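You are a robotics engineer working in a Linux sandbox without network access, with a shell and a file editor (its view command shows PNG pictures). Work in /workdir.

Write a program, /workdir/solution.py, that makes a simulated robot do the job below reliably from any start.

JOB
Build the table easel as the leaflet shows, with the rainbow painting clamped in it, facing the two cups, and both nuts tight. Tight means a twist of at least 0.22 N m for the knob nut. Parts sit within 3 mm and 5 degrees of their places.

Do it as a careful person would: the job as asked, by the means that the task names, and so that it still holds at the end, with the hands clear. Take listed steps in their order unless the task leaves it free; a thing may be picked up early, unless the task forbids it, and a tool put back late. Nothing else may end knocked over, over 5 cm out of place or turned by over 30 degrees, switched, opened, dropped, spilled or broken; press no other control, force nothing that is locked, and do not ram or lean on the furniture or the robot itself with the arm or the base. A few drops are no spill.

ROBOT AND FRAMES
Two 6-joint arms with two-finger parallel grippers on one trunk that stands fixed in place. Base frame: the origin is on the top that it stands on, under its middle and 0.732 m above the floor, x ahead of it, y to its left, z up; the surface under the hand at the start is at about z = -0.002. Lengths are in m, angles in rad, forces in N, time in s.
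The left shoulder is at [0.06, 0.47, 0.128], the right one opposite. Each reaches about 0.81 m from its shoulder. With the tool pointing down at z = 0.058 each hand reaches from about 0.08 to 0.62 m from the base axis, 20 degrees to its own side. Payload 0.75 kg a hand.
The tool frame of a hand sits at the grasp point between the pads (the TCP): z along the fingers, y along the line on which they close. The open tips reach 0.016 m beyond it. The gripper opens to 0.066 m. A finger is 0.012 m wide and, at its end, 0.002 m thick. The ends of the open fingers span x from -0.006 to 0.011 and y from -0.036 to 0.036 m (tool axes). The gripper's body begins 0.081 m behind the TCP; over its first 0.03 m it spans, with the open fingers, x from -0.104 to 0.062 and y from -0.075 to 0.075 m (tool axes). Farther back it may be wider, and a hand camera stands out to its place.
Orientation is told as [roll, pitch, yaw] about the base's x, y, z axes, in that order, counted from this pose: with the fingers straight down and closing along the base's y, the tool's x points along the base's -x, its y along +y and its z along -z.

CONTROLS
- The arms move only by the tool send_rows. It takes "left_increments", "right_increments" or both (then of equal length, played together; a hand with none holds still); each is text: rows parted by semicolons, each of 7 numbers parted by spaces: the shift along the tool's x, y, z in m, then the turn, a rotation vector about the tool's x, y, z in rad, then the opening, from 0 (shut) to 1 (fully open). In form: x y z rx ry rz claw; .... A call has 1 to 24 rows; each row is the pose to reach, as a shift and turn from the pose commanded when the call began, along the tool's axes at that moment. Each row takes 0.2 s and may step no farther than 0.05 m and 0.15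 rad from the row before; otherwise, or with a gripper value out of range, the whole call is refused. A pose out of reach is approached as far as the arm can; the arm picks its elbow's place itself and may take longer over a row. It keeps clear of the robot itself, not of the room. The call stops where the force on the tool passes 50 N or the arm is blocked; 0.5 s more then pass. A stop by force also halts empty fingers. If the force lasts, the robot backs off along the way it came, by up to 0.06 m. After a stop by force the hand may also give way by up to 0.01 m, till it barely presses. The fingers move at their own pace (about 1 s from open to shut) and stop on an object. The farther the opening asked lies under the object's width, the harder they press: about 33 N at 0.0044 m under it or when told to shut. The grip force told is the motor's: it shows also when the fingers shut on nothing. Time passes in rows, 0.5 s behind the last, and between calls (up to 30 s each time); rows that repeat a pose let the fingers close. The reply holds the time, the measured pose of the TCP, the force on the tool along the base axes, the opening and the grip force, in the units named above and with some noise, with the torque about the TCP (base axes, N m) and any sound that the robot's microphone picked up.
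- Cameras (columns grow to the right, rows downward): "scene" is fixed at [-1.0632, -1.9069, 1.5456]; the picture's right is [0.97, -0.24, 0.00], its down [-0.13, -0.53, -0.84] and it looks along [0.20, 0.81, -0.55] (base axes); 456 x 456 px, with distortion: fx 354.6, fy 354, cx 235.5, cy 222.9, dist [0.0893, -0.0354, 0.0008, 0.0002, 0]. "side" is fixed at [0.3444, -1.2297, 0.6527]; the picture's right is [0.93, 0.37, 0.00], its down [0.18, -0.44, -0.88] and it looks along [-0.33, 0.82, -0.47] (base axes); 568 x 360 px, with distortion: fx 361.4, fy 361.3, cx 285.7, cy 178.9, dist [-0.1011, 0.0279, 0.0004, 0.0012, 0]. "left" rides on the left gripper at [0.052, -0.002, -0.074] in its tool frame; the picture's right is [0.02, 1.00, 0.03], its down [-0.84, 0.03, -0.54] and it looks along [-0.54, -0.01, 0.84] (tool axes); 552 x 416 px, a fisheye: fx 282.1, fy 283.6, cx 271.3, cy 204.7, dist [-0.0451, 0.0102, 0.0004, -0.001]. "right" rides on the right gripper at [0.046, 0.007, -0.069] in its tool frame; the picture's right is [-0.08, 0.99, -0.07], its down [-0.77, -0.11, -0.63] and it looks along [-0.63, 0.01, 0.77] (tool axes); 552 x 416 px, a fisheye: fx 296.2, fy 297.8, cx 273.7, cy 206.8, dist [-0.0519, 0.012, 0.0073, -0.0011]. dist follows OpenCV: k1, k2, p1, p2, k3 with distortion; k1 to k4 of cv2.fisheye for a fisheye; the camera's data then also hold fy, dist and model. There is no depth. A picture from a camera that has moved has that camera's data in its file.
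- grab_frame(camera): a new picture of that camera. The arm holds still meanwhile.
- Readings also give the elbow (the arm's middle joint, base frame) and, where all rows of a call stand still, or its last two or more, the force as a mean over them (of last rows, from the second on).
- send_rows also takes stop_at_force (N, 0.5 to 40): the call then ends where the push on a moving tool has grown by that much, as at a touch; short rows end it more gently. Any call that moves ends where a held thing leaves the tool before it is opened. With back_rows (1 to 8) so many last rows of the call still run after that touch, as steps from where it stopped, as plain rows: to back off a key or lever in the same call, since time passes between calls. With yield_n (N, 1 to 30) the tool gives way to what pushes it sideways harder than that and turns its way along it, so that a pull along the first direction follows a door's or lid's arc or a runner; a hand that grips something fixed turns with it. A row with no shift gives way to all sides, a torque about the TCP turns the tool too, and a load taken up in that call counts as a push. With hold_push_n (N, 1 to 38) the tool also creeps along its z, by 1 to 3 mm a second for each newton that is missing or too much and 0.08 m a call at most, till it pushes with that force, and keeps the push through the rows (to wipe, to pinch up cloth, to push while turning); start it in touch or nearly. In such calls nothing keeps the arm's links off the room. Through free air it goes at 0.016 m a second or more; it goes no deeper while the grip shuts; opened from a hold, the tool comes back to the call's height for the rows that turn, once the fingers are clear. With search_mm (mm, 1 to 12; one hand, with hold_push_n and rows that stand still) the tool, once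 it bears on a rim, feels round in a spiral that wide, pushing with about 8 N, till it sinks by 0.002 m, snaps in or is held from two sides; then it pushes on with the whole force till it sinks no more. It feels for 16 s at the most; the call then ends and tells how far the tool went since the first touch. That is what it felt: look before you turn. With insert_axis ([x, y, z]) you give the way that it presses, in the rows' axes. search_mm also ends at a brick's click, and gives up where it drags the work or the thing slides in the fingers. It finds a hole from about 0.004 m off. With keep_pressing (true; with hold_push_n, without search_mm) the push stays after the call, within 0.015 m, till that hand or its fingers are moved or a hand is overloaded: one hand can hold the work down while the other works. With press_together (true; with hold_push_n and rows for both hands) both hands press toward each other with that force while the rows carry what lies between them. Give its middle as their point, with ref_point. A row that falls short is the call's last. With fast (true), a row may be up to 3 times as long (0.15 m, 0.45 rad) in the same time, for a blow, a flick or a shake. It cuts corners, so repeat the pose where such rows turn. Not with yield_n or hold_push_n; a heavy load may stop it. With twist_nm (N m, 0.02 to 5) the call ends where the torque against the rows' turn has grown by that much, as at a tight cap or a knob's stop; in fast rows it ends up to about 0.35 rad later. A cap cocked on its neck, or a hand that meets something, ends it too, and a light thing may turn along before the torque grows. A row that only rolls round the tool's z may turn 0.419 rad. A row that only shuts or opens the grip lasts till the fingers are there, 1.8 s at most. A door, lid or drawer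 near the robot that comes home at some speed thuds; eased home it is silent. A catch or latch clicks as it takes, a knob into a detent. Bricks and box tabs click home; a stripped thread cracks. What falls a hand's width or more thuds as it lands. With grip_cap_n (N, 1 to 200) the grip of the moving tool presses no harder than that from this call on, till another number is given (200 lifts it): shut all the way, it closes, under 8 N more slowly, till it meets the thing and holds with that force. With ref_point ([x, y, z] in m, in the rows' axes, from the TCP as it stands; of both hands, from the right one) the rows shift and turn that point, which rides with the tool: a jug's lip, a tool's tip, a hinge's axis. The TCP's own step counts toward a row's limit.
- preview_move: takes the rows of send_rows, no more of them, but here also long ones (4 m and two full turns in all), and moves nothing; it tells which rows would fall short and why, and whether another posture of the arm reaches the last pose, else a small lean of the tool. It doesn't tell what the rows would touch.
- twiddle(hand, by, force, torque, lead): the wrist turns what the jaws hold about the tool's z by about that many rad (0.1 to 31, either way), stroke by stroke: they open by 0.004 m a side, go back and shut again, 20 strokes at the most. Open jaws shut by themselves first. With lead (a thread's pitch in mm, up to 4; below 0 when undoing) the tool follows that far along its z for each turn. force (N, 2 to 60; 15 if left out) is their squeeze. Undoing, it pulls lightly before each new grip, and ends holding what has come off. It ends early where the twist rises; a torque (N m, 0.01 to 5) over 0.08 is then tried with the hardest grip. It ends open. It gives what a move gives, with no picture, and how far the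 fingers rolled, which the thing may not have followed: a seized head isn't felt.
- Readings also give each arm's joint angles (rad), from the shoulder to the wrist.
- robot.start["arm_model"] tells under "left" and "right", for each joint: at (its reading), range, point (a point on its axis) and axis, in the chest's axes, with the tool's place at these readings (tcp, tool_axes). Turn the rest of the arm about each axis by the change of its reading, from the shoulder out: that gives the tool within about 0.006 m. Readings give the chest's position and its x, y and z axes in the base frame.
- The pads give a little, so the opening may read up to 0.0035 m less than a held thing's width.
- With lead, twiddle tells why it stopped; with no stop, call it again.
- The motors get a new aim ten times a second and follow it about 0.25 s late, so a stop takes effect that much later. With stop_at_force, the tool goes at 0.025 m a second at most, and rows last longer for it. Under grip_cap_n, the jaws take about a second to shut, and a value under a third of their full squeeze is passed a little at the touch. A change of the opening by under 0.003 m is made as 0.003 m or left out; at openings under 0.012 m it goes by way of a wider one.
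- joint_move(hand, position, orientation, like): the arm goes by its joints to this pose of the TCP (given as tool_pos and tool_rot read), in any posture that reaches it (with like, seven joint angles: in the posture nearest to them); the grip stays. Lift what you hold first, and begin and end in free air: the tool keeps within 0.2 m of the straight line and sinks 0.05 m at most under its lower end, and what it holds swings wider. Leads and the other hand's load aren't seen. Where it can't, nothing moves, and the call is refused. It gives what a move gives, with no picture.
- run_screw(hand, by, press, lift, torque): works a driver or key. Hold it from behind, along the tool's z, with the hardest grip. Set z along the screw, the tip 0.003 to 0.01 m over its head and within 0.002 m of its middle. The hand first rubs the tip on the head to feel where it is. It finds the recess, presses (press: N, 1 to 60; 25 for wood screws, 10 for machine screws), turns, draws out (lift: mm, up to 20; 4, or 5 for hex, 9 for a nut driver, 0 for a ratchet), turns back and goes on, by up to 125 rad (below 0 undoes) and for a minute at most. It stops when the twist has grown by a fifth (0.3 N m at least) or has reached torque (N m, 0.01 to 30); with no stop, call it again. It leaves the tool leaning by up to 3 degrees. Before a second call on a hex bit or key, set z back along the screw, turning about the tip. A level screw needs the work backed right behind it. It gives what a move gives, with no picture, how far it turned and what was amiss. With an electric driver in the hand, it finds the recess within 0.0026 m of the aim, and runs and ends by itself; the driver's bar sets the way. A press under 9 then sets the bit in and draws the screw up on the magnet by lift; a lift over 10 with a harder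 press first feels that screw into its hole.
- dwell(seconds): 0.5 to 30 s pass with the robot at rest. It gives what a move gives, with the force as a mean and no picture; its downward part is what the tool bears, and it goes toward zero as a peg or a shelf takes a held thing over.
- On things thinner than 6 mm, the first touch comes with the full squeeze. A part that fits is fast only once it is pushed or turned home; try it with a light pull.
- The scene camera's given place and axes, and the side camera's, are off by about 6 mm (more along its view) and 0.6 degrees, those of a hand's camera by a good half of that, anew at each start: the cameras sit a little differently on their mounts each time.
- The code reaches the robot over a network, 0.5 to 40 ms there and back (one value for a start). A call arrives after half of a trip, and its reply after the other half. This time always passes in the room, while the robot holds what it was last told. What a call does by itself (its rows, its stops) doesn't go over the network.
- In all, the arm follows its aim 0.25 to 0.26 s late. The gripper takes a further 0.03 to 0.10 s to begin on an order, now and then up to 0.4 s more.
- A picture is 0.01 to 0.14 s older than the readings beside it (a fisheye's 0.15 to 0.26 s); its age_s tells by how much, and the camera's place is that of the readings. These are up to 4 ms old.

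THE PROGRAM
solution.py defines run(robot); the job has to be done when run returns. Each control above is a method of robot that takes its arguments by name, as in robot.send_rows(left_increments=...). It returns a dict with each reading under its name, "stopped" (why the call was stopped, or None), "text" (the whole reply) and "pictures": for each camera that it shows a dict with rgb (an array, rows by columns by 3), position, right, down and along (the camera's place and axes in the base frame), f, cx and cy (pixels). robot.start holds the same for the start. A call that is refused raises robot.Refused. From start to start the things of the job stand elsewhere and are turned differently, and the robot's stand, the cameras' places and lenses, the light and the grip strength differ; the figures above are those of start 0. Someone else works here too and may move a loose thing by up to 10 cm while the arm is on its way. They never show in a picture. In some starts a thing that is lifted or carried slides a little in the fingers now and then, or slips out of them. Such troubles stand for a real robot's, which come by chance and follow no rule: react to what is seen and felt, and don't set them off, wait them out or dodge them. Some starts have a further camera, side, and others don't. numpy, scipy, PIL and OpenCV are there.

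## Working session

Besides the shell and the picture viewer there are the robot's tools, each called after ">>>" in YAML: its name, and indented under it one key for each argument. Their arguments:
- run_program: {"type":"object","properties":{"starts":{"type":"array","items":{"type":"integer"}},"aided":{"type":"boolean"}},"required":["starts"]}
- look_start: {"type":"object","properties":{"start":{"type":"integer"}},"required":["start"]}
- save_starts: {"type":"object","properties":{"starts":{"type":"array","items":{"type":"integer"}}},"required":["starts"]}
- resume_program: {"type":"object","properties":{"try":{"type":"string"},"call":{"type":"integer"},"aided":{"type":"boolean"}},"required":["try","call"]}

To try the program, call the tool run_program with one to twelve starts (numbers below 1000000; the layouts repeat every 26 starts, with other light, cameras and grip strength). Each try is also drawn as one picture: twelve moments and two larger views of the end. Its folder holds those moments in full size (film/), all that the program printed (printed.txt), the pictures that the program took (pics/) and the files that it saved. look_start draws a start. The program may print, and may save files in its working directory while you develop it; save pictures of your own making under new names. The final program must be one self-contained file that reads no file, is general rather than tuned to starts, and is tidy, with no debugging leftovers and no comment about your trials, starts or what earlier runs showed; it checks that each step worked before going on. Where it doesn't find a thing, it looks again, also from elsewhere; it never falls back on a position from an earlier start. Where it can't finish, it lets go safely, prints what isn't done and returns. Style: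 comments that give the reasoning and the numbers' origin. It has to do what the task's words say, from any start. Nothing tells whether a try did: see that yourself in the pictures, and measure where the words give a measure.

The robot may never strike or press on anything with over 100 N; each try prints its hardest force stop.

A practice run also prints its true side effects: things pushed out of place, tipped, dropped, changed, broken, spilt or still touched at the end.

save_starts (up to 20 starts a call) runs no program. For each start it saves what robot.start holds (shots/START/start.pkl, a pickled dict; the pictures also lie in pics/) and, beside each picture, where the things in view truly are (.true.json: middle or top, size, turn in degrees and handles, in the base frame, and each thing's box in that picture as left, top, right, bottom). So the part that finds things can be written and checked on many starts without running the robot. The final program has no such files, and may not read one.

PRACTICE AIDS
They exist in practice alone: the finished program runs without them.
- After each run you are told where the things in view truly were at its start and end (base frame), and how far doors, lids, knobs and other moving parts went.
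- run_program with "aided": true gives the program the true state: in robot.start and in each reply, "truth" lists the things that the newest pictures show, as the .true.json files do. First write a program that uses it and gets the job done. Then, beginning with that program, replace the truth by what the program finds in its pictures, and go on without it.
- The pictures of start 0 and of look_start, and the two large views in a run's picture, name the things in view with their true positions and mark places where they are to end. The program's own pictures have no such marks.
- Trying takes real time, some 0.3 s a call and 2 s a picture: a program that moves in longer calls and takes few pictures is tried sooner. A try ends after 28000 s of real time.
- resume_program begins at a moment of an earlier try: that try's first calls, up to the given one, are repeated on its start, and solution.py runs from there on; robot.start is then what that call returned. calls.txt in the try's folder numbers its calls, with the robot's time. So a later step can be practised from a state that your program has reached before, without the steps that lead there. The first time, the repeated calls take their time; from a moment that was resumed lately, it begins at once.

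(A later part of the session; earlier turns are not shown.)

>>> run_program:
  starts: [208,209,212,213,216]

```text
start 208: the program ran to its end; ended at 2619 s after 1874 calls; force stops 0; side effects: none; picture: runs/063_start208/film.png
truly, at the start (base frame, m): easel base middle [0.195, 0.068, 0.016], turned 174.0 degrees; upright middle [0.296, 0.33, 0.021], turned -78.0 degrees; upright middle [0.365, 0.355, 0.024], turned -175.0 degrees; ledge peg middle [0.181, 0.415, 0.014], turned -175.0 degrees; ledge peg middle [0.215, 0.328, 0.014], turned 11.0 degrees; foot rail middle [0.256, -0.149, 0.006], turned 94.0 degrees; ledge middle [0.356, -0.219, 0.014], turned -99.0 degrees; rainbow painting middle [0.423, 0.325, 0.055], turned -75.0 degrees; clamp bar middle [0.396, 0.025, 0.005], turned 118.0 degrees; head rail middle [0.455, -0.362, 0.004], turned -11.0 degrees; steel cup middle [0.273, -0.281, 0.013], turned -54.0 degrees; steel cup middle [0.142, -0.278, 0.013], turned 0.0 degrees; knob nut middle [0.13, 0.316, 0.005], turned -62.0 degrees; knob nut middle [0.432, 0.188, 0.005], turned -137.0 degrees; slotted block middle [0.423, 0.325, 0.008], turned -75.0 degrees; upright board middle [0.326, 0.349, 0.006], turned -78.0 degrees
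truly, at the end (base frame, m): easel base middle [0.231, 0.017, 0.016], turned -91.0 degrees; upright middle [0.25, -0.043, 0.127], turned -91.0 degrees; upright middle [0.251, 0.076, 0.127], turned -91.0 degrees; ledge peg middle [0.252, 0.089, 0.071], turned 4.0 degrees; ledge peg middle [0.25, -0.056, 0.071], turned 179.0 degrees; foot rail middle [0.251, 0.016, 0.041], turned 89.0 degrees; ledge middle [0.238, 0.017, 0.094], turned -91.0 degrees; rainbow painting middle [0.231, 0.017, 0.141], turned -91.0 degrees; clamp bar middle [0.237, 0.017, 0.193], turned -91.0 degrees; head rail middle [0.25, 0.017, 0.229], turned -91.0 degrees; steel cup middle [0.176, -0.021, 0.019], turned 125.0 degrees; steel cup middle [0.177, 0.057, 0.019], turned 89.0 degrees; knob nut middle [0.25, 0.076, 0.242], turned -142.0 degrees; knob nut middle [0.248, -0.043, 0.242], turned -157.0 degrees; top block middle [0.284, -0.578, 0.008], turned -125.0 degrees; spacer block middle [0.317, -0.703, 0.013], turned -86.0 degrees
The easel is built and both nuts are tight.

start 209: the program ran to its end; ended at 2762 s after 2099 calls; force stops 0; side effects: none; picture: runs/063_start209/film.png
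truly, at the start (base frame, m): easel base middle [0.354, 0.258, 0.016], turned 82.0 degrees; upright middle [0.315, 0.569, 0.024], turned 167.0 degrees; upright middle [0.38, 0.556, 0.024], turned -113.0 degrees; ledge peg middle [0.22, 0.613, 0.015], turned 176.0 degrees; ledge peg middle [0.212, 0.513, 0.015], turned 179.0 degrees; foot rail middle [0.323, -0.158, 0.007], turned 106.0 degrees; ledge middle [0.464, -0.21, 0.014], turned 164.0 degrees; rainbow painting middle [0.473, 0.512, 0.056], turned -64.0 degrees; clamp bar middle [0.403, -0.024, 0.012], turned -108.0 degrees; head rail middle [0.061, 0.221, 0.005], turned 178.0 degrees; steel cup middle [0.131, -0.053, 0.013], turned -7.0 degrees; steel cup middle [0.176, -0.137, 0.013], turned -130.0 degrees; knob nut middle [0.111, 0.595, 0.006], turned -124.0 degrees; knob nut middle [0.154, 0.336, 0.006], turned 127.0 degrees; top roller middle [0.442, -0.474, 0.022], turned -131.0 degrees; drive roller middle [0.412, -0.525, 0.021], turned -131.0 degrees
truly, at the end (base frame, m): easel base middle [0.248, 0.033, 0.016], turned 97.0 degrees; upright middle [0.222, 0.09, 0.128], turned -83.0 degrees; upright middle [0.236, -0.029, 0.128], turned -83.0 degrees; ledge peg middle [0.22, 0.102, 0.072], turned -174.0 degrees; foot rail middle [0.228, 0.03, 0.042], turned 96.0 degrees; ledge middle [0.241, 0.032, 0.095], turned 97.0 degrees; rainbow painting middle [0.248, 0.032, 0.142], turned 97.0 degrees; clamp bar middle [0.243, 0.032, 0.194], turned 97.0 degrees; head rail middle [0.229, 0.03, 0.23], turned -84.0 degrees; steel cup middle [0.298, 0.078, 0.019], turned -90.0 degrees; steel cup middle [0.307, 0.001, 0.019], turned -180.0 degrees; knob nut middle [0.223, 0.09, 0.243], turned 15.0 degrees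; knob nut middle [0.237, -0.029, 0.243], turned 33.0 degrees; brass saddle middle [0.304, -0.557, 0.015], turned -82.0 degrees; spacer block middle [0.278, -0.51, 0.013], turned -88.0 degrees; upright board middle [0.34, 0.566, 0.006], turned -101.0 degrees
Setback (fit the ledge): the ledge slipped out of the right hand.
Setback (fit the head rail): the head rail is no longer where it was.
Setback (fit the head rail): the head rail slipped out of the left hand.
Setback (fit the cups): the cup slipped out of the right hand.
The easel is built and both nuts are tight.

start 212: the program ran to its end; ended at 3023 s after 1829 calls; force stops 0; side effects: none; picture: runs/063_start212/film.png
truly, at the start (base frame, m): easel base middle [0.373, 0.023, 0.015], turned -90.0 degrees; upright middle [0.274, 0.321, 0.024], turned 9.0 degrees; upright middle [0.341, 0.333, 0.024], turned 21.0 degrees; ledge peg middle [0.151, 0.37, 0.012], turned -39.0 degrees; ledge peg middle [0.098, 0.305, 0.012], turned 140.0 degrees; foot rail middle [0.084, -0.159, 0.005], turned -153.0 degrees; ledge middle [0.342, -0.207, 0.013], turned -94.0 degrees; rainbow painting middle [0.525, 0.28, 0.058], turned 106.0 degrees; clamp bar middle [0.424, -0.197, 0.01], turned -88.0 degrees; head rail middle [0.294, -0.392, 0.003], turned -169.0 degrees; steel cup middle [0.493, -0.345, 0.012], turned 36.0 degrees; steel cup middle [0.174, -0.269, 0.012], turned 176.0 degrees; knob nut middle [0.108, -0.004, 0.004], turned -44.0 degrees; knob nut middle [0.227, 0.034, 0.004], turned -20.0 degrees; clamp rest middle [0.454, -0.203, 0.002], turned -81.0 degrees; leaflet middle [0.599, -0.035, 0.126], turned -84.0 degrees
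truly, at the end (base frame, m): easel base middle [0.249, 0.017, 0.015], turned -90.0 degrees; upright middle [0.271, -0.049, 0.136], turned -90.0 degrees; upright middle [0.27, 0.083, 0.136], turned -90.0 degrees; ledge peg middle [0.271, 0.096, 0.075], turned 16.0 degrees; ledge peg middle [0.271, -0.062, 0.075], turned 166.0 degrees; foot rail middle [0.27, 0.017, 0.043], turned -90.0 degrees; ledge middle [0.257, 0.017, 0.1], turned -90.0 degrees; rainbow painting middle [0.25, 0.018, 0.152], turned -90.0 degrees; clamp bar middle [0.256, 0.017, 0.208], turned -90.0 degrees; head rail middle [0.271, 0.017, 0.246], turned 90.0 degrees; steel cup middle [0.19, -0.025, 0.018], turned 98.0 degrees; steel cup middle [0.189, 0.06, 0.018], turned -54.0 degrees; knob nut middle [0.271, -0.049, 0.26], turned -30.0 degrees; knob nut middle [0.27, 0.083, 0.26], turned -33.0 degrees; top block middle [0.278, -0.604, 0.006], turned -93.0 degrees; drive roller middle [0.42, -0.719, 0.018], turned 151.0 degrees
The easel is built and both nuts are tight.

start 213: the program ran to its end; ended at 2975 s after 2808 calls; force stops 0; side effects: none; picture: runs/063_start213/film.png
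truly, at the start (base frame, m): easel base middle [0.355, 0.044, 0.012], turned -79.0 degrees; upright middle [0.299, 0.4, 0.004], turned 116.0 degrees; upright middle [0.348, 0.404, 0.02], turned -8.0 degrees; ledge peg middle [0.199, 0.461, 0.01], turned -169.0 degrees; ledge peg middle [0.226, 0.377, 0.01], turned -168.0 degrees; foot rail middle [0.093, -0.16, 0.002], turned 156.0 degrees; ledge middle [0.295, -0.189, 0.01], turned -83.0 degrees; rainbow painting middle [0.495, 0.315, 0.054], turned 82.0 degrees; clamp bar middle [0.418, -0.158, 0.007], turned -80.0 degrees; head rail middle [0.468, -0.468, 0.0], turned -116.0 degrees; steel cup middle [0.283, -0.317, 0.009], turned -115.0 degrees; steel cup middle [0.22, -0.353, 0.009], turned -113.0 degrees; knob nut middle [0.3, 0.224, 0.001], turned -90.0 degrees; knob nut middle [0.094, 0.254, 0.001], turned 113.0 degrees; clamp rest middle [0.433, -0.204, 0.0], turned -109.0 degrees; leaflet middle [0.591, 0.005, 0.123], turned -86.0 degrees
truly, at the end (base frame, m): easel base middle [0.237, 0.016, 0.012], turned -87.0 degrees; upright middle [0.261, -0.045, 0.128], turned -87.0 degrees; upright middle [0.255, 0.08, 0.128], turned -87.0 degrees; ledge peg middle [0.254, 0.092, 0.07], turned 3.0 degrees; ledge peg middle [0.262, -0.058, 0.07], turned 178.0 degrees; foot rail middle [0.258, 0.017, 0.038], turned -87.0 degrees; ledge middle [0.245, 0.017, 0.094], turned -87.0 degrees; rainbow painting middle [0.238, 0.018, 0.143], turned -87.0 degrees; clamp bar middle [0.244, 0.017, 0.196], turned -87.0 degrees; head rail middle [0.257, 0.017, 0.233], turned 93.0 degrees; steel cup middle [0.179, 0.055, 0.015], turned 7.0 degrees; steel cup middle [0.183, -0.026, 0.015], turned 9.0 degrees; knob nut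 middle [0.26, -0.045, 0.246], turned -118.0 degrees; knob nut middle [0.254, 0.08, 0.246], turned 155.0 degrees; top block middle [0.255, -0.661, 0.004], turned -76.0 degrees; spacer block middle [0.284, -0.68, 0.01], turned -87.0 degrees
Setback (fit the foot rail): the foot rail slipped out of the right hand.
The easel is built and both nuts are tight.

start 216: the program ran to its end; ended at 621 s after 961 calls; force stops 2, the hardest at 57 N; side effects: ea post0 is still touched; picture: runs/063_start216/film.png
truly, at the start (base frame, m): easel base middle [0.38, 0.09, 0.014], turned -99.0 degrees; upright middle [0.382, 0.336, 0.023], turned 163.0 degrees; upright middle [0.429, 0.342, 0.02], turned -92.0 degrees; ledge peg middle [0.264, -0.222, 0.012], turned -16.0 degrees; ledge peg middle [0.292, -0.113, 0.012], turned 172.0 degrees; foot rail middle [0.116, -0.12, 0.005], turned 89.0 degrees; ledge middle [0.248, 0.387, 0.012], turned 59.0 degrees; rainbow painting middle [0.506, 0.271, 0.009], turned -76.0 degrees; clamp bar middle [0.314, -0.451, 0.004], turned -154.0 degrees; head rail middle [0.132, -0.344, 0.003], turned 9.0 degrees; steel cup middle [0.272, -0.338, 0.011], turned 128.0 degrees; steel cup middle [0.469, -0.302, 0.011], turned -93.0 degrees; knob nut middle [0.181, -0.064, 0.004], turned 115.0 degrees; knob nut middle [0.191, 0.155, 0.004], turned -90.0 degrees; peg board middle [0.287, -0.137, 0.002], turned 74.0 degrees; clamp rest middle [0.39, -0.215, 0.003], turned -102.0 degrees
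truly, at the end (base frame, m): easel base middle [0.064, 0.228, 0.014], turned -152.0 degrees; upright middle [0.021, 0.136, 0.139], turned 147.0 degrees; upright middle [0.349, 0.247, 0.02], turned -118.0 degrees; ledge peg middle [0.264, -0.222, 0.012], turned -16.0 degrees; ledge peg middle [0.292, -0.113, 0.012], turned 172.0 degrees; foot rail middle [0.103, -0.215, 0.005], turned 51.0 degrees; ledge middle [0.248, 0.387, 0.012], turned 59.0 degrees; rainbow painting middle [0.367, 0.094, 0.045], turned -103.0 degrees; clamp bar middle [0.314, -0.451, 0.004], turned -154.0 degrees; head rail middle [0.132, -0.344, 0.003], turned 9.0 degrees; steel cup middle [0.272, -0.338, 0.011], turned 128.0 degrees; steel cup middle [0.469, -0.302, 0.011], turned -93.0 degrees; knob nut middle [0.069, -0.14, 0.004], turned 52.0 degrees; drive roller middle [0.338, -0.648, 0.019], turned -31.0 degrees; top block middle [0.18, -0.598, 0.007], turned -100.0 degrees; top roller middle [0.394, -0.667, 0.02], turned -31.0 degrees
Setback (fit the uprights): something is in the left hand's way.
Setback (fit the uprights): the left arm was stopped: stopped in row 14 (left hand): the force on the tool passed its limit at 57 N (the readings are from after the stop); the commanded pose is now the measured one.
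Setback (fit the uprights): the left arm was stopped: stopped in row 11 (left hand): the arm was blocked (hand on something outside); the commanded pose is now the measured one.
Setback (fit the uprights): the left arm was stopped: stopped in row 11 (left hand): the force on the tool passed its limit at 53 N (the readings are from after the stop); the commanded pose is now the measured one.
Setback (fit the uprights): the left arm was stopped: out of reach.
Setback (fit the uprights): the left arm was stopped: out of reach.
Setback (fit the uprights): the left arm was stopped: out of reach.
Setback (fit the uprights): the left arm was stopped: out of reach.
Setback (clear the hands): no hand has a way to handle the upright.
Setback (clear the hands): the left arm was stopped: out of reach.
Setback (clear the hands): the left arm was stopped: out of reach.
Setback (clear the hands): the left arm was stopped: out of reach.
Setback (clear the hands): the left arm was stopped: out of reach.
Setback (clear the hands): the left arm was stopped: out of reach.
Setback (clear the hands): the left arm was stopped: out of reach.
Setback (clear the hands): the left arm was stopped: out of reach.
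Not done: fit the uprights, fit the foot rail, fit the pegs, fit the ledge, fit the painting, fit the clamp bar, fit the head rail, fit the nuts, fit the cups, check the finished easel.
```

```bash
cd /workdir; ls runs | tail -12; ls runs/063_start216 runs/063_start216/film; cat runs/063_start216/printed.txt | head -60; wc -l src/*
```

```text
062_start172
062_start175
062_start177
062_start180
062_start181
062_start184
062_start188
063_start208
063_start209
063_start212
063_start213
063_start216
runs/063_start216:
calls.txt
film
film.png
pics
printed.txt
solution.py

runs/063_start216/film:
00_0s.png
01_25s.png
02_44s.png
03_99s.png
04_130s.png
05_166s.png
06_218s.png
07_266s.png
08_339s.png
09_435s.png
10_514s.png
11_621s.png
Setback (fit the uprights): something is in the left hand's way.
Setback (fit the uprights): the left arm was stopped: stopped in row 14 (left hand): the force on the tool passed its limit at 57 N (the readings are from after the stop); the commanded pose is now the measured one.
Setback (fit the uprights): the left arm was stopped: stopped in row 11 (left hand): the arm was blocked (hand on something outside); the commanded pose is now the measured one.
Setback (fit the uprights): the left arm was stopped: stopped in row 11 (left hand): the force on the tool passed its limit at 53 N (the readings are from after the stop); the commanded pose is now the measured one.
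Setback (fit the uprights): the left arm was stopped: out of reach.
Setback (fit the uprights): the left arm was stopped: out of reach.
Setback (fit the uprights): the left arm was stopped: out of reach.
Setback (fit the uprights): the left arm was stopped: out of reach.
Setback (clear the hands): no hand has a way to handle the upright.
Setback (clear the hands): the left arm was stopped: out of reach.
Setback (clear the hands): the left arm was stopped: out of reach.
Setback (clear the hands): the left arm was stopped: out of reach.
Setback (clear the hands): the left arm was stopped: out of reach.
Setback (clear the hands): the left arm was stopped: out of reach.
Setback (clear the hands): the left arm was stopped: out of reach.
Setback (clear the hands): the left arm was stopped: out of reach.
Not done: fit the uprights, fit the foot rail, fit the pegs, fit the ledge, fit the painting, fit the clamp bar, fit the head rail, fit the nuts, fit the cups, check the finished easel.
   146 src/a_geom.py
    83 src/b_kin.py
   140 src/c_solids.py
    66 src/d_parts.py
   208 src/e_belief.py
   335 src/f_vision.py
   218 src/g_find.py
   212 src/h_arm.py
   132 src/i_space.py
   344 src/j_plan.py
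   201 src/k_look.py
   391 src/l_hand.py
   332 src/m_job.py
  2808 total
```

```bash
cd /workdir; cat src/m_job*; tail -5 tmp/mem.txt
```

```text
# ----------------------------------------------------------------------------
# The job
# ----------------------------------------------------------------------------

FOOTPRINT = Shape([box(100, (-112, 70), (0, BEAM_TOP))], step=12 * MM)
# Where the beam should stand for both hands to reach every seat (m ahead of the robot), going by the
# grasp planner: with the cups toward the robot, and with the cups away from it.
STANDS = ((-90 * DEG, 0.22, 0.29), (90 * DEG, 0.19, 0.26))
STROKE = 5.4       # rad: the range of the hand's roll, less a margin


def place_of(T):
    return np.r_[T[:2, 3], heading(T[:3, 0])]


class Job(Fitter):

    def __init__(self, robot):
        super().__init__(robot)
        self.steps = leaflet_steps(self.base)
        self.seats = [seat for seats in self.steps.values() for seat in seats]
        self.plan = [("find the parts", self.survey), ("bring the base within reach", self.place_base),
                     ("stand the painting up", self.raise_painting)]
        for name in self.steps:
            self.plan.append((f"fit the {name}" + "s" * (name in PAIRS), partial(self.complete, name)))
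        self.plan += [("check the finished easel", self.last_check), ("clear the hands", self.stand_clear)]

    def misplacement(self, places):
        """0 for the best place (x, y, yaw) of the base, 1 at the edge of those that will do."""
        x, y, yaw = np.moveaxis(places, -1, 0)
        off = np.linalg.norm([[(2 * x - near - far) / (far - near), y / 0.05, wrap(yaw - facing) / (20 * DEG)]
                              for facing, near, far in STANDS], axis=1).min(0)
        # A hand has to point straight down from 35 mm over its nut, which with a large kit takes all its reach.
        kin, post = self.arms[0].kin, POSTS[1] * MM * self.belief.size
        rise = self.steps["nut"][0].ideal[2, 3] + 35 * MM + kin.hand - apply(self.belief.stand.T, kin.shoulder)[2]
        out = np.hypot(x + post * abs(np.cos(yaw)) - kin.shoulder[0],
                       abs(y) - post * abs(np.sin(yaw)) + kin.shoulder[1])
        return np.maximum(off, 1.4 + (np.hypot(out, rise) - kin.upper - kin.fore) / (20 * MM))

    def base_route(self):
        """Poses through which to slide the base to a good place, past the boards and as few parts as can be."""
        chart, size = self.ground.chart, self.belief.size
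        points = np.dstack([chart.grid, np.zeros(chart.grid.shape[:2])])
        loose = [part for part in self.parts[1:] if part.known and not part.seat]
        layers = [self.ground.gaps(self.ground.clutter, self.belief.fixed)]
        layers += [part.body.distance(points + part.body.middle * Z) for part in loose]
        rim = FOOTPRINT.points[FOOTPRINT.points[:, 2] == 0] @ [size, size * 1j, 0]
        now = place_of(self.base.T)

        def along(routes):
            corners = np.concatenate([np.tile(now, (len(routes), 1, 1)), routes.reshape(-1, 3, 3)], 1)
            return np.concatenate([np.linspace(corners[:, i], corners[:, i + 1], 7, axis=1) for i in range(3)], 1)

        def cost(routes):
            places = along(routes)
            swept = (places[..., :2] @ [1, 1j])[..., None] + rim * np.exp(1j * places[..., 2:])
            cells = np.stack([swept.real, swept.imag], -1)
            gaps = np.array([chart.read(layer, cells).min(2) for layer in layers])
            lack = np.maximum(np.minimum(gaps[:, :, :1] - 2 * MM, 12 * MM) - gaps, 0).max(2)
            length = abs(np.diff(swept, axis=1)).max(2).sum(1)
            off = self.misplacement(places[:, -1])
            return lack[0] / MM + (lack[1:] > 0).sum(0) + 2 * off ** 2 + off ** 6 + 3 * length, lack

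        facing, near, far = self.random.choice(STANDS, 3000).T
        ends = np.c_[self.random.uniform(near, far), 0 * near, now[2] + wrap(facing - now[2])]
        ends += self.random.normal(0, [0.005, 0.03, 0.2], ends.shape)
        shares = np.sort(np.c_[self.random.uniform(size=(len(ends), 3, 2)), np.ones((len(ends), 3, 1))])
        routes = (now + shares.transpose(0, 2, 1) * (ends - now)[:, None]).reshape(-1, 9)
        route = seek(lambda routes: cost(routes)[0], routes, [0.04, 0.04, 0.2] * 2 + [0.015, 0.015, 0.1], self.random)
        LOG("route", now, route, cost(route[None])[0], cost(route[None])[1].ravel() * 1e3)
        return ([shift(x, y) @ turn(yaw * Z) for x, y, yaw in along(route[None])[0]],
                [part for part, lack in zip(loose, cost(route[None])[1][1:, 0]) if lack > 0])

    def place_base(self):
        """The tops of the uprights are within both hands' reach only with the base near the robot and square to it."""
        for _ in range(12):
            if self.base.missed:
                self.inspect(self.base)
            off = self.misplacement(place_of(self.base.T))
            if off < 1.1:
                return
            route, in_the_way = self.base_route()
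            if off < min(self.misplacement(place_of(route[-1])) + 0.25, 1.6):
                return      # the boards leave no better place
            if in_the_way and self.setbacks < 3:
                self.inspect(in_the_way[0])
                handling = self.handling(in_the_way[0])
                spot, costs = handling.stopover(self.random, handling.on_table(handling.part.T) + handling.holding,
                                                keep_out=[Body(FOOTPRINT, T, 1.3 * self.belief.size)
                                                          for T in route[::2]])
                self.set_down(self.pick_up(handling, costs), spot)
            else:
                self.slide_base(route)
                for part in in_the_way:      # what couldn't be cleared away has been pushed along
                    self.inspect(part)
        raise Trouble("the base can't be brought within reach")

    def slide_base(self, route):
        """Slide the base by a side rail, as far along the route as one grasp allows."""
        handling = self.handling(self.base)
        costs = np.maximum.accumulate(handling.at(route, [0 * Z]) + handling.slant(route) + handling.holding)
        last = max(np.isfinite(costs.min((1, 2))).sum() - 1, 1)
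        arm, grasp = handling.best(costs[last])
        self.take(self.base, arm, grasp)
        hold = inv(route[0]) @ arm.T
        arm.follow(arm.postures(np.array(route[:last + 1]) @ hold)[0], 0.25)
        self.base.kind.rests[0].put(self.base, route[last], 6, 4)
        self.let_go(arm)
        self.inspect(self.base)

    def raise_painting(self):
        """If the painting has toppled, both hands have to get at it, and later the uprights would be in their way."""
        painting = next(part for part in self.parts if part.name == "painting")
        for attempt in range(1, 7):
            if painting.needs_both_hands or painting.tumbled or not painting.known:
                self.search(painting)
            if not painting.needs_both_hands:
                return
            handling = self.handling(painting)
            spot, costs = handling.stopover(self.random, handling.on_table(painting.T) + handling.holding)
            if np.isfinite(costs.min()):
                self.set_down(self.pick_up(handling, costs), spot)
            else:
                (self.rearrange if attempt % 6 else self.drag)(painting)
        raise Trouble("the painting doesn't stand up")

    def look_at(self, seat, eyes):
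        """Measure a fitted part: at home, or else along the way in. Tells whether it was seen."""
        part, last = seat.part, max(seat.offset()[0], 0)
        points = Body(part.shape, seat.before(last / 2), self.belief.size).world(part.shape.sparse)
        end_on = [points.mean(0) - seat.way] * 3      # from there it wouldn't show how far in the part is
        front = -self.base.T[:3, 1] * (part.name == "painting")      # only from there both its sides show
        picture = self.view(points, 0.09 + part.shape.radius + last / 2,
                            elevation=(3, 65), unlike=eyes[-2:] + end_on, side=front)
        if not picture:
            raise Trouble(f"no hand finds a place to look at the {part.name} from")
        eyes.append(picture.eye)
        self.review(picture, but=[part])
        before, best = self.belief.save(), (0.5, None)
        for back in [seat.thread, last, *np.linspace(0, seat.depth, 3 + int(seat.depth / (12 * MM)))]:
            seat.expect(back)
            quality = self.track(picture, part) or 0
            if quality > best[0]:
                best = quality + 0.08, self.belief.save()
            self.belief.restore(before)
            if quality > 0.65:
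                break
        self.belief.restore(best[1] or before)
        LOG("look_at", part.name, round(best[0] - 0.08, 2), np.array(seat.offset()) * [1e3, 1e3, 1 / DEG], TRUE(seat))
        return best[1] is not None

    def check(self, seat):
        """Make sure that a part sits within the 3 mm and 5 degrees allowed, less what the measurement may err."""
        part, eyes, sightings = seat.part, [], 0
        for look in range(5 if part.name == "painting" else 4):
            if self.look_at(seat, eyes):
                sightings += 1
                short, across, turned = seat.offset()
                # A push puts these two right. It is asked for less readily each time, since little is left to gain.
                aside = abs((inv(seat.T) @ part.T)[0, 3]) * (short < 3 * MM) / (1.25 + 0.2 * self.setbacks)
                if {"peg": short, "painting": aside}.get(part.name, 0) > (1 + 0.4 * look) * MM:
                    self.press(seat)
                elif short < seat.thread + 2.4 * MM and across < 2.6 * MM and turned < 4.5 * DEG or part.name == "peg":
                    seat.checked = True
                    return
            if look == 1:
                self.inspect(self.base)
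                self.unsettle()
        later = [other for other in self.seats[self.seats.index(seat):] if other.part and other.kind is not seat.kind]
        if later or seat.strokes:
            raise Trouble(f"the {part.name} is built in, but isn't in its place")
        if sightings > 1:
            return self.refit(seat)
        part.fall()
        part.seat = seat.part = None
        raise Trouble(f"the {part.name} isn't in its place")

    def refit(self, seat):
        """Take a part that sits askew or short of home, draw it out and put it in again."""
        part, handling = seat.part, self.handling(seat.part)
        arm, grasp = handling.best(handling.at([part.T], [0 * Z])[0] + handling.in_seat(seat)[0] + handling.holding)
        self.take(part, arm, grasp)
        arm.glide(seat.before(0) @ inv(part.value), -seat.way, seat.depth + 10 * MM, 8 * MM, push=8 * MM)
        if seat.offset()[0] < seat.depth:
            raise Trouble(f"the {part.name} doesn't come out")
        part.seat = seat.part = None
        self.unsettle()
        self.fit(arm, seat)

    def hold_base(self, arm):
        handling = self.handling(self.base)
        handling.holding[self.arms.index(arm.other)] = np.inf
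        self.pinch(self.base, *handling.best(handling.at([self.base.T], [0 * Z])[0] + handling.holding))
        self.unsettle()

    def tighten(self, seat):
        """Turn a nut by some strokes. The first six run it down, in a grip too light to harm the thread.

        Then the other hand holds the base, or the easel would turn along, and they go on in twos, firmly.
        """
        def tool(up):
            # At this height the tips hold the nut all the way down and still clear the head rail by 5 mm.
            T = pose(TOOL_DOWN, seat.before(14 * MM + up)[:3, 3])
            return T @ turn((-STROKE / 2 - arm.postures(T)[0][5]) * Z)

        arm, firmly = min(self.arms, key=lambda arm: norm(seat.T[:3, 3] - arm.kin.shoulder)), seat.strokes >= 6
        if seat.strokes > 24:
            raise Trouble("the nut doesn't get tight")
        (self.hold_base if firmly else self.park)(arm.other)
        arm.grip(56 * MM)
        self.go(arm, arm.postures(tool(STANDOFF))[0])
        for _ in range(2 if firmly else 6 - seat.strokes):
            self.review(arm.picture())
            arm.release = arm.opening
            arm.settle(tool(0), -Z, [PAD], 1 * MM)
            seat.strokes += 1
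            if firmly:
                over = self.pull_tight(arm)
                seat.thread, seat.checked = seat.thread * (not over), not over
            else:
                arm.shut(6)
                over = arm.roll(STROKE, twist_nm=0.15)["stopped"]
                seat.strokes = 6 if over else seat.strokes
            LOG("stroke", seat.strokes, round(arm.q[5], 2), round(arm.width * 1e3, 1), gap(seat.T, arm.T)[:3] * 1e3, TRUE(seat))
            arm.wish = arm.posture
            arm.grip(arm.release)
            arm.straight(moved(arm.T, 15 * MM * Z))
            arm.release = None
            seat.expect(max(seat.thread - seat.strokes * STROKE / (2 * math.pi) * PITCH * MM, 0))
            self.unsettle()
            arm.regain_aim()
            if not seat.thread:
                break
            arm.follow([arm.postures(tool(STANDOFF))[0]], 1.1)
            if over:
                break
        if firmly:
            self.let_go(arm.other)

    def pull_tight(self, arm):
        """One firm stroke, step by step. Tells whether the nut got tight in it.

        The hand's roll tells the twist, less what the joint's own friction shows when it turns empty.
        """
        def twist(angle):
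            return arm.roll(angle)[arm.side + "_torque"][2]

        friction, twists = np.mean([twist(0.05) for _ in range(4)]), np.zeros(1)
        arm.shut()
        # Once the nut is down the twist grows by 0.6 N m a rad. It is read to 0.025: three times over 0.3 is no chance.
        while arm.wish[5] < STROKE / 2 - 0.1 and arm.width > 22 * MM:
            twists = np.append(twists, twist(0.3 if twists[-1] < 0.1 else 0.07) - friction)
            LOG("  pull", round(friction, 2), twists[-1:], round(arm.width * 1e3, 1), level=2)
            if sum(twists[-5:] > 0.3) > 2 or twists[-1] > 0.45:
                return True
        return False

    def complete(self, name):
        """Do one step of the leaflet, or what is left of it."""
        seats = self.steps[name]
        for _ in range(40):
            unchecked = [seat for seat in self.seats if seat.part and not seat.checked]
            empty = [seat for seat in self.seats[:self.seats.index(seats[-1]) + 1] if not seat.part]
            slack = [seat for seat in seats if seat.thread]
            if self.base.missed:
                self.inspect(self.base)
            elif unchecked:
                self.check(unchecked[-1])
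            elif empty or slack:
                MARK(name)
                if empty:
                    self.fit(*self.fetch([seat for seat in empty if seat.kind is empty[0].kind]))
                else:
                    self.tighten(slack[-1])      # the other nut would swing the head rail forward
                # The pegs sit loosely, and walk outward whenever the frame is handled.
                for seat in self.steps["peg"]:
                    seat.checked &= name in ("peg", "cup")
            else:
                return
        raise Trouble(f"the {name} doesn't stay in its place")

    def last_check(self):
        for seat in self.steps["peg"]:
            self.press(seat)
        for seat in self.seats:
            seat.checked = False
        self.complete("cup")

    def stand_clear(self):
        for arm in self.arms:
            self.park(arm)

    def free_hands(self):
        """After a setback: leave a part that has gone in where it is, and set any other one down."""
        for arm in self.arms:
            part = arm.load
            if part is self.base:
                part.kind.rests[0].put(part, shift(*part.T[:2, 3]) @ turn(heading(part.T[:3, 0]) * Z), 6, 4)
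            elif part and part.seat:
                self.leave(arm)
            elif part:
                arm.shut()
                self.put_aside(arm)
            if arm.release is not None:
                self.let_go(arm)

    def work(self):
        """Go through the plan. A step that fails is taken up again where it stands, eight times at the most."""
        while self.plan and self.setbacks < 8:
            name, step = self.plan[0]
            try:
                self.free_hands()
                MARK(name)
                step()
                self.plan, self.setbacks = self.plan[1:], 0
            except Trouble as trouble:
                print(f"Setback ({name}): {trouble}.")
                LOG("TROUBLE", trouble)
                self.setbacks += 1
                self.base.missed = True      # it may have been moved, and everything else goes by it


def run(robot):
    job = Job(robot)
    job.work()
    undone = [name for name, _ in job.plan[:-1]]
    if job.plan:
        job.plan, job.setbacks = job.plan[-1:], 0
        job.work()
    print("Not done: " + ", ".join(undone) + "." if undone else "The easel is built and both nuts are tight.")
Mem:            3984         407        3538          13         323        3576
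Mem:            3984         407        3538          13         323        3576
Mem:            3984         431        2505          13        1348        3553
Mem:            3984         500        2161          13        1624        3484
Mem:            3984         437        2825          13        1017        3546
```

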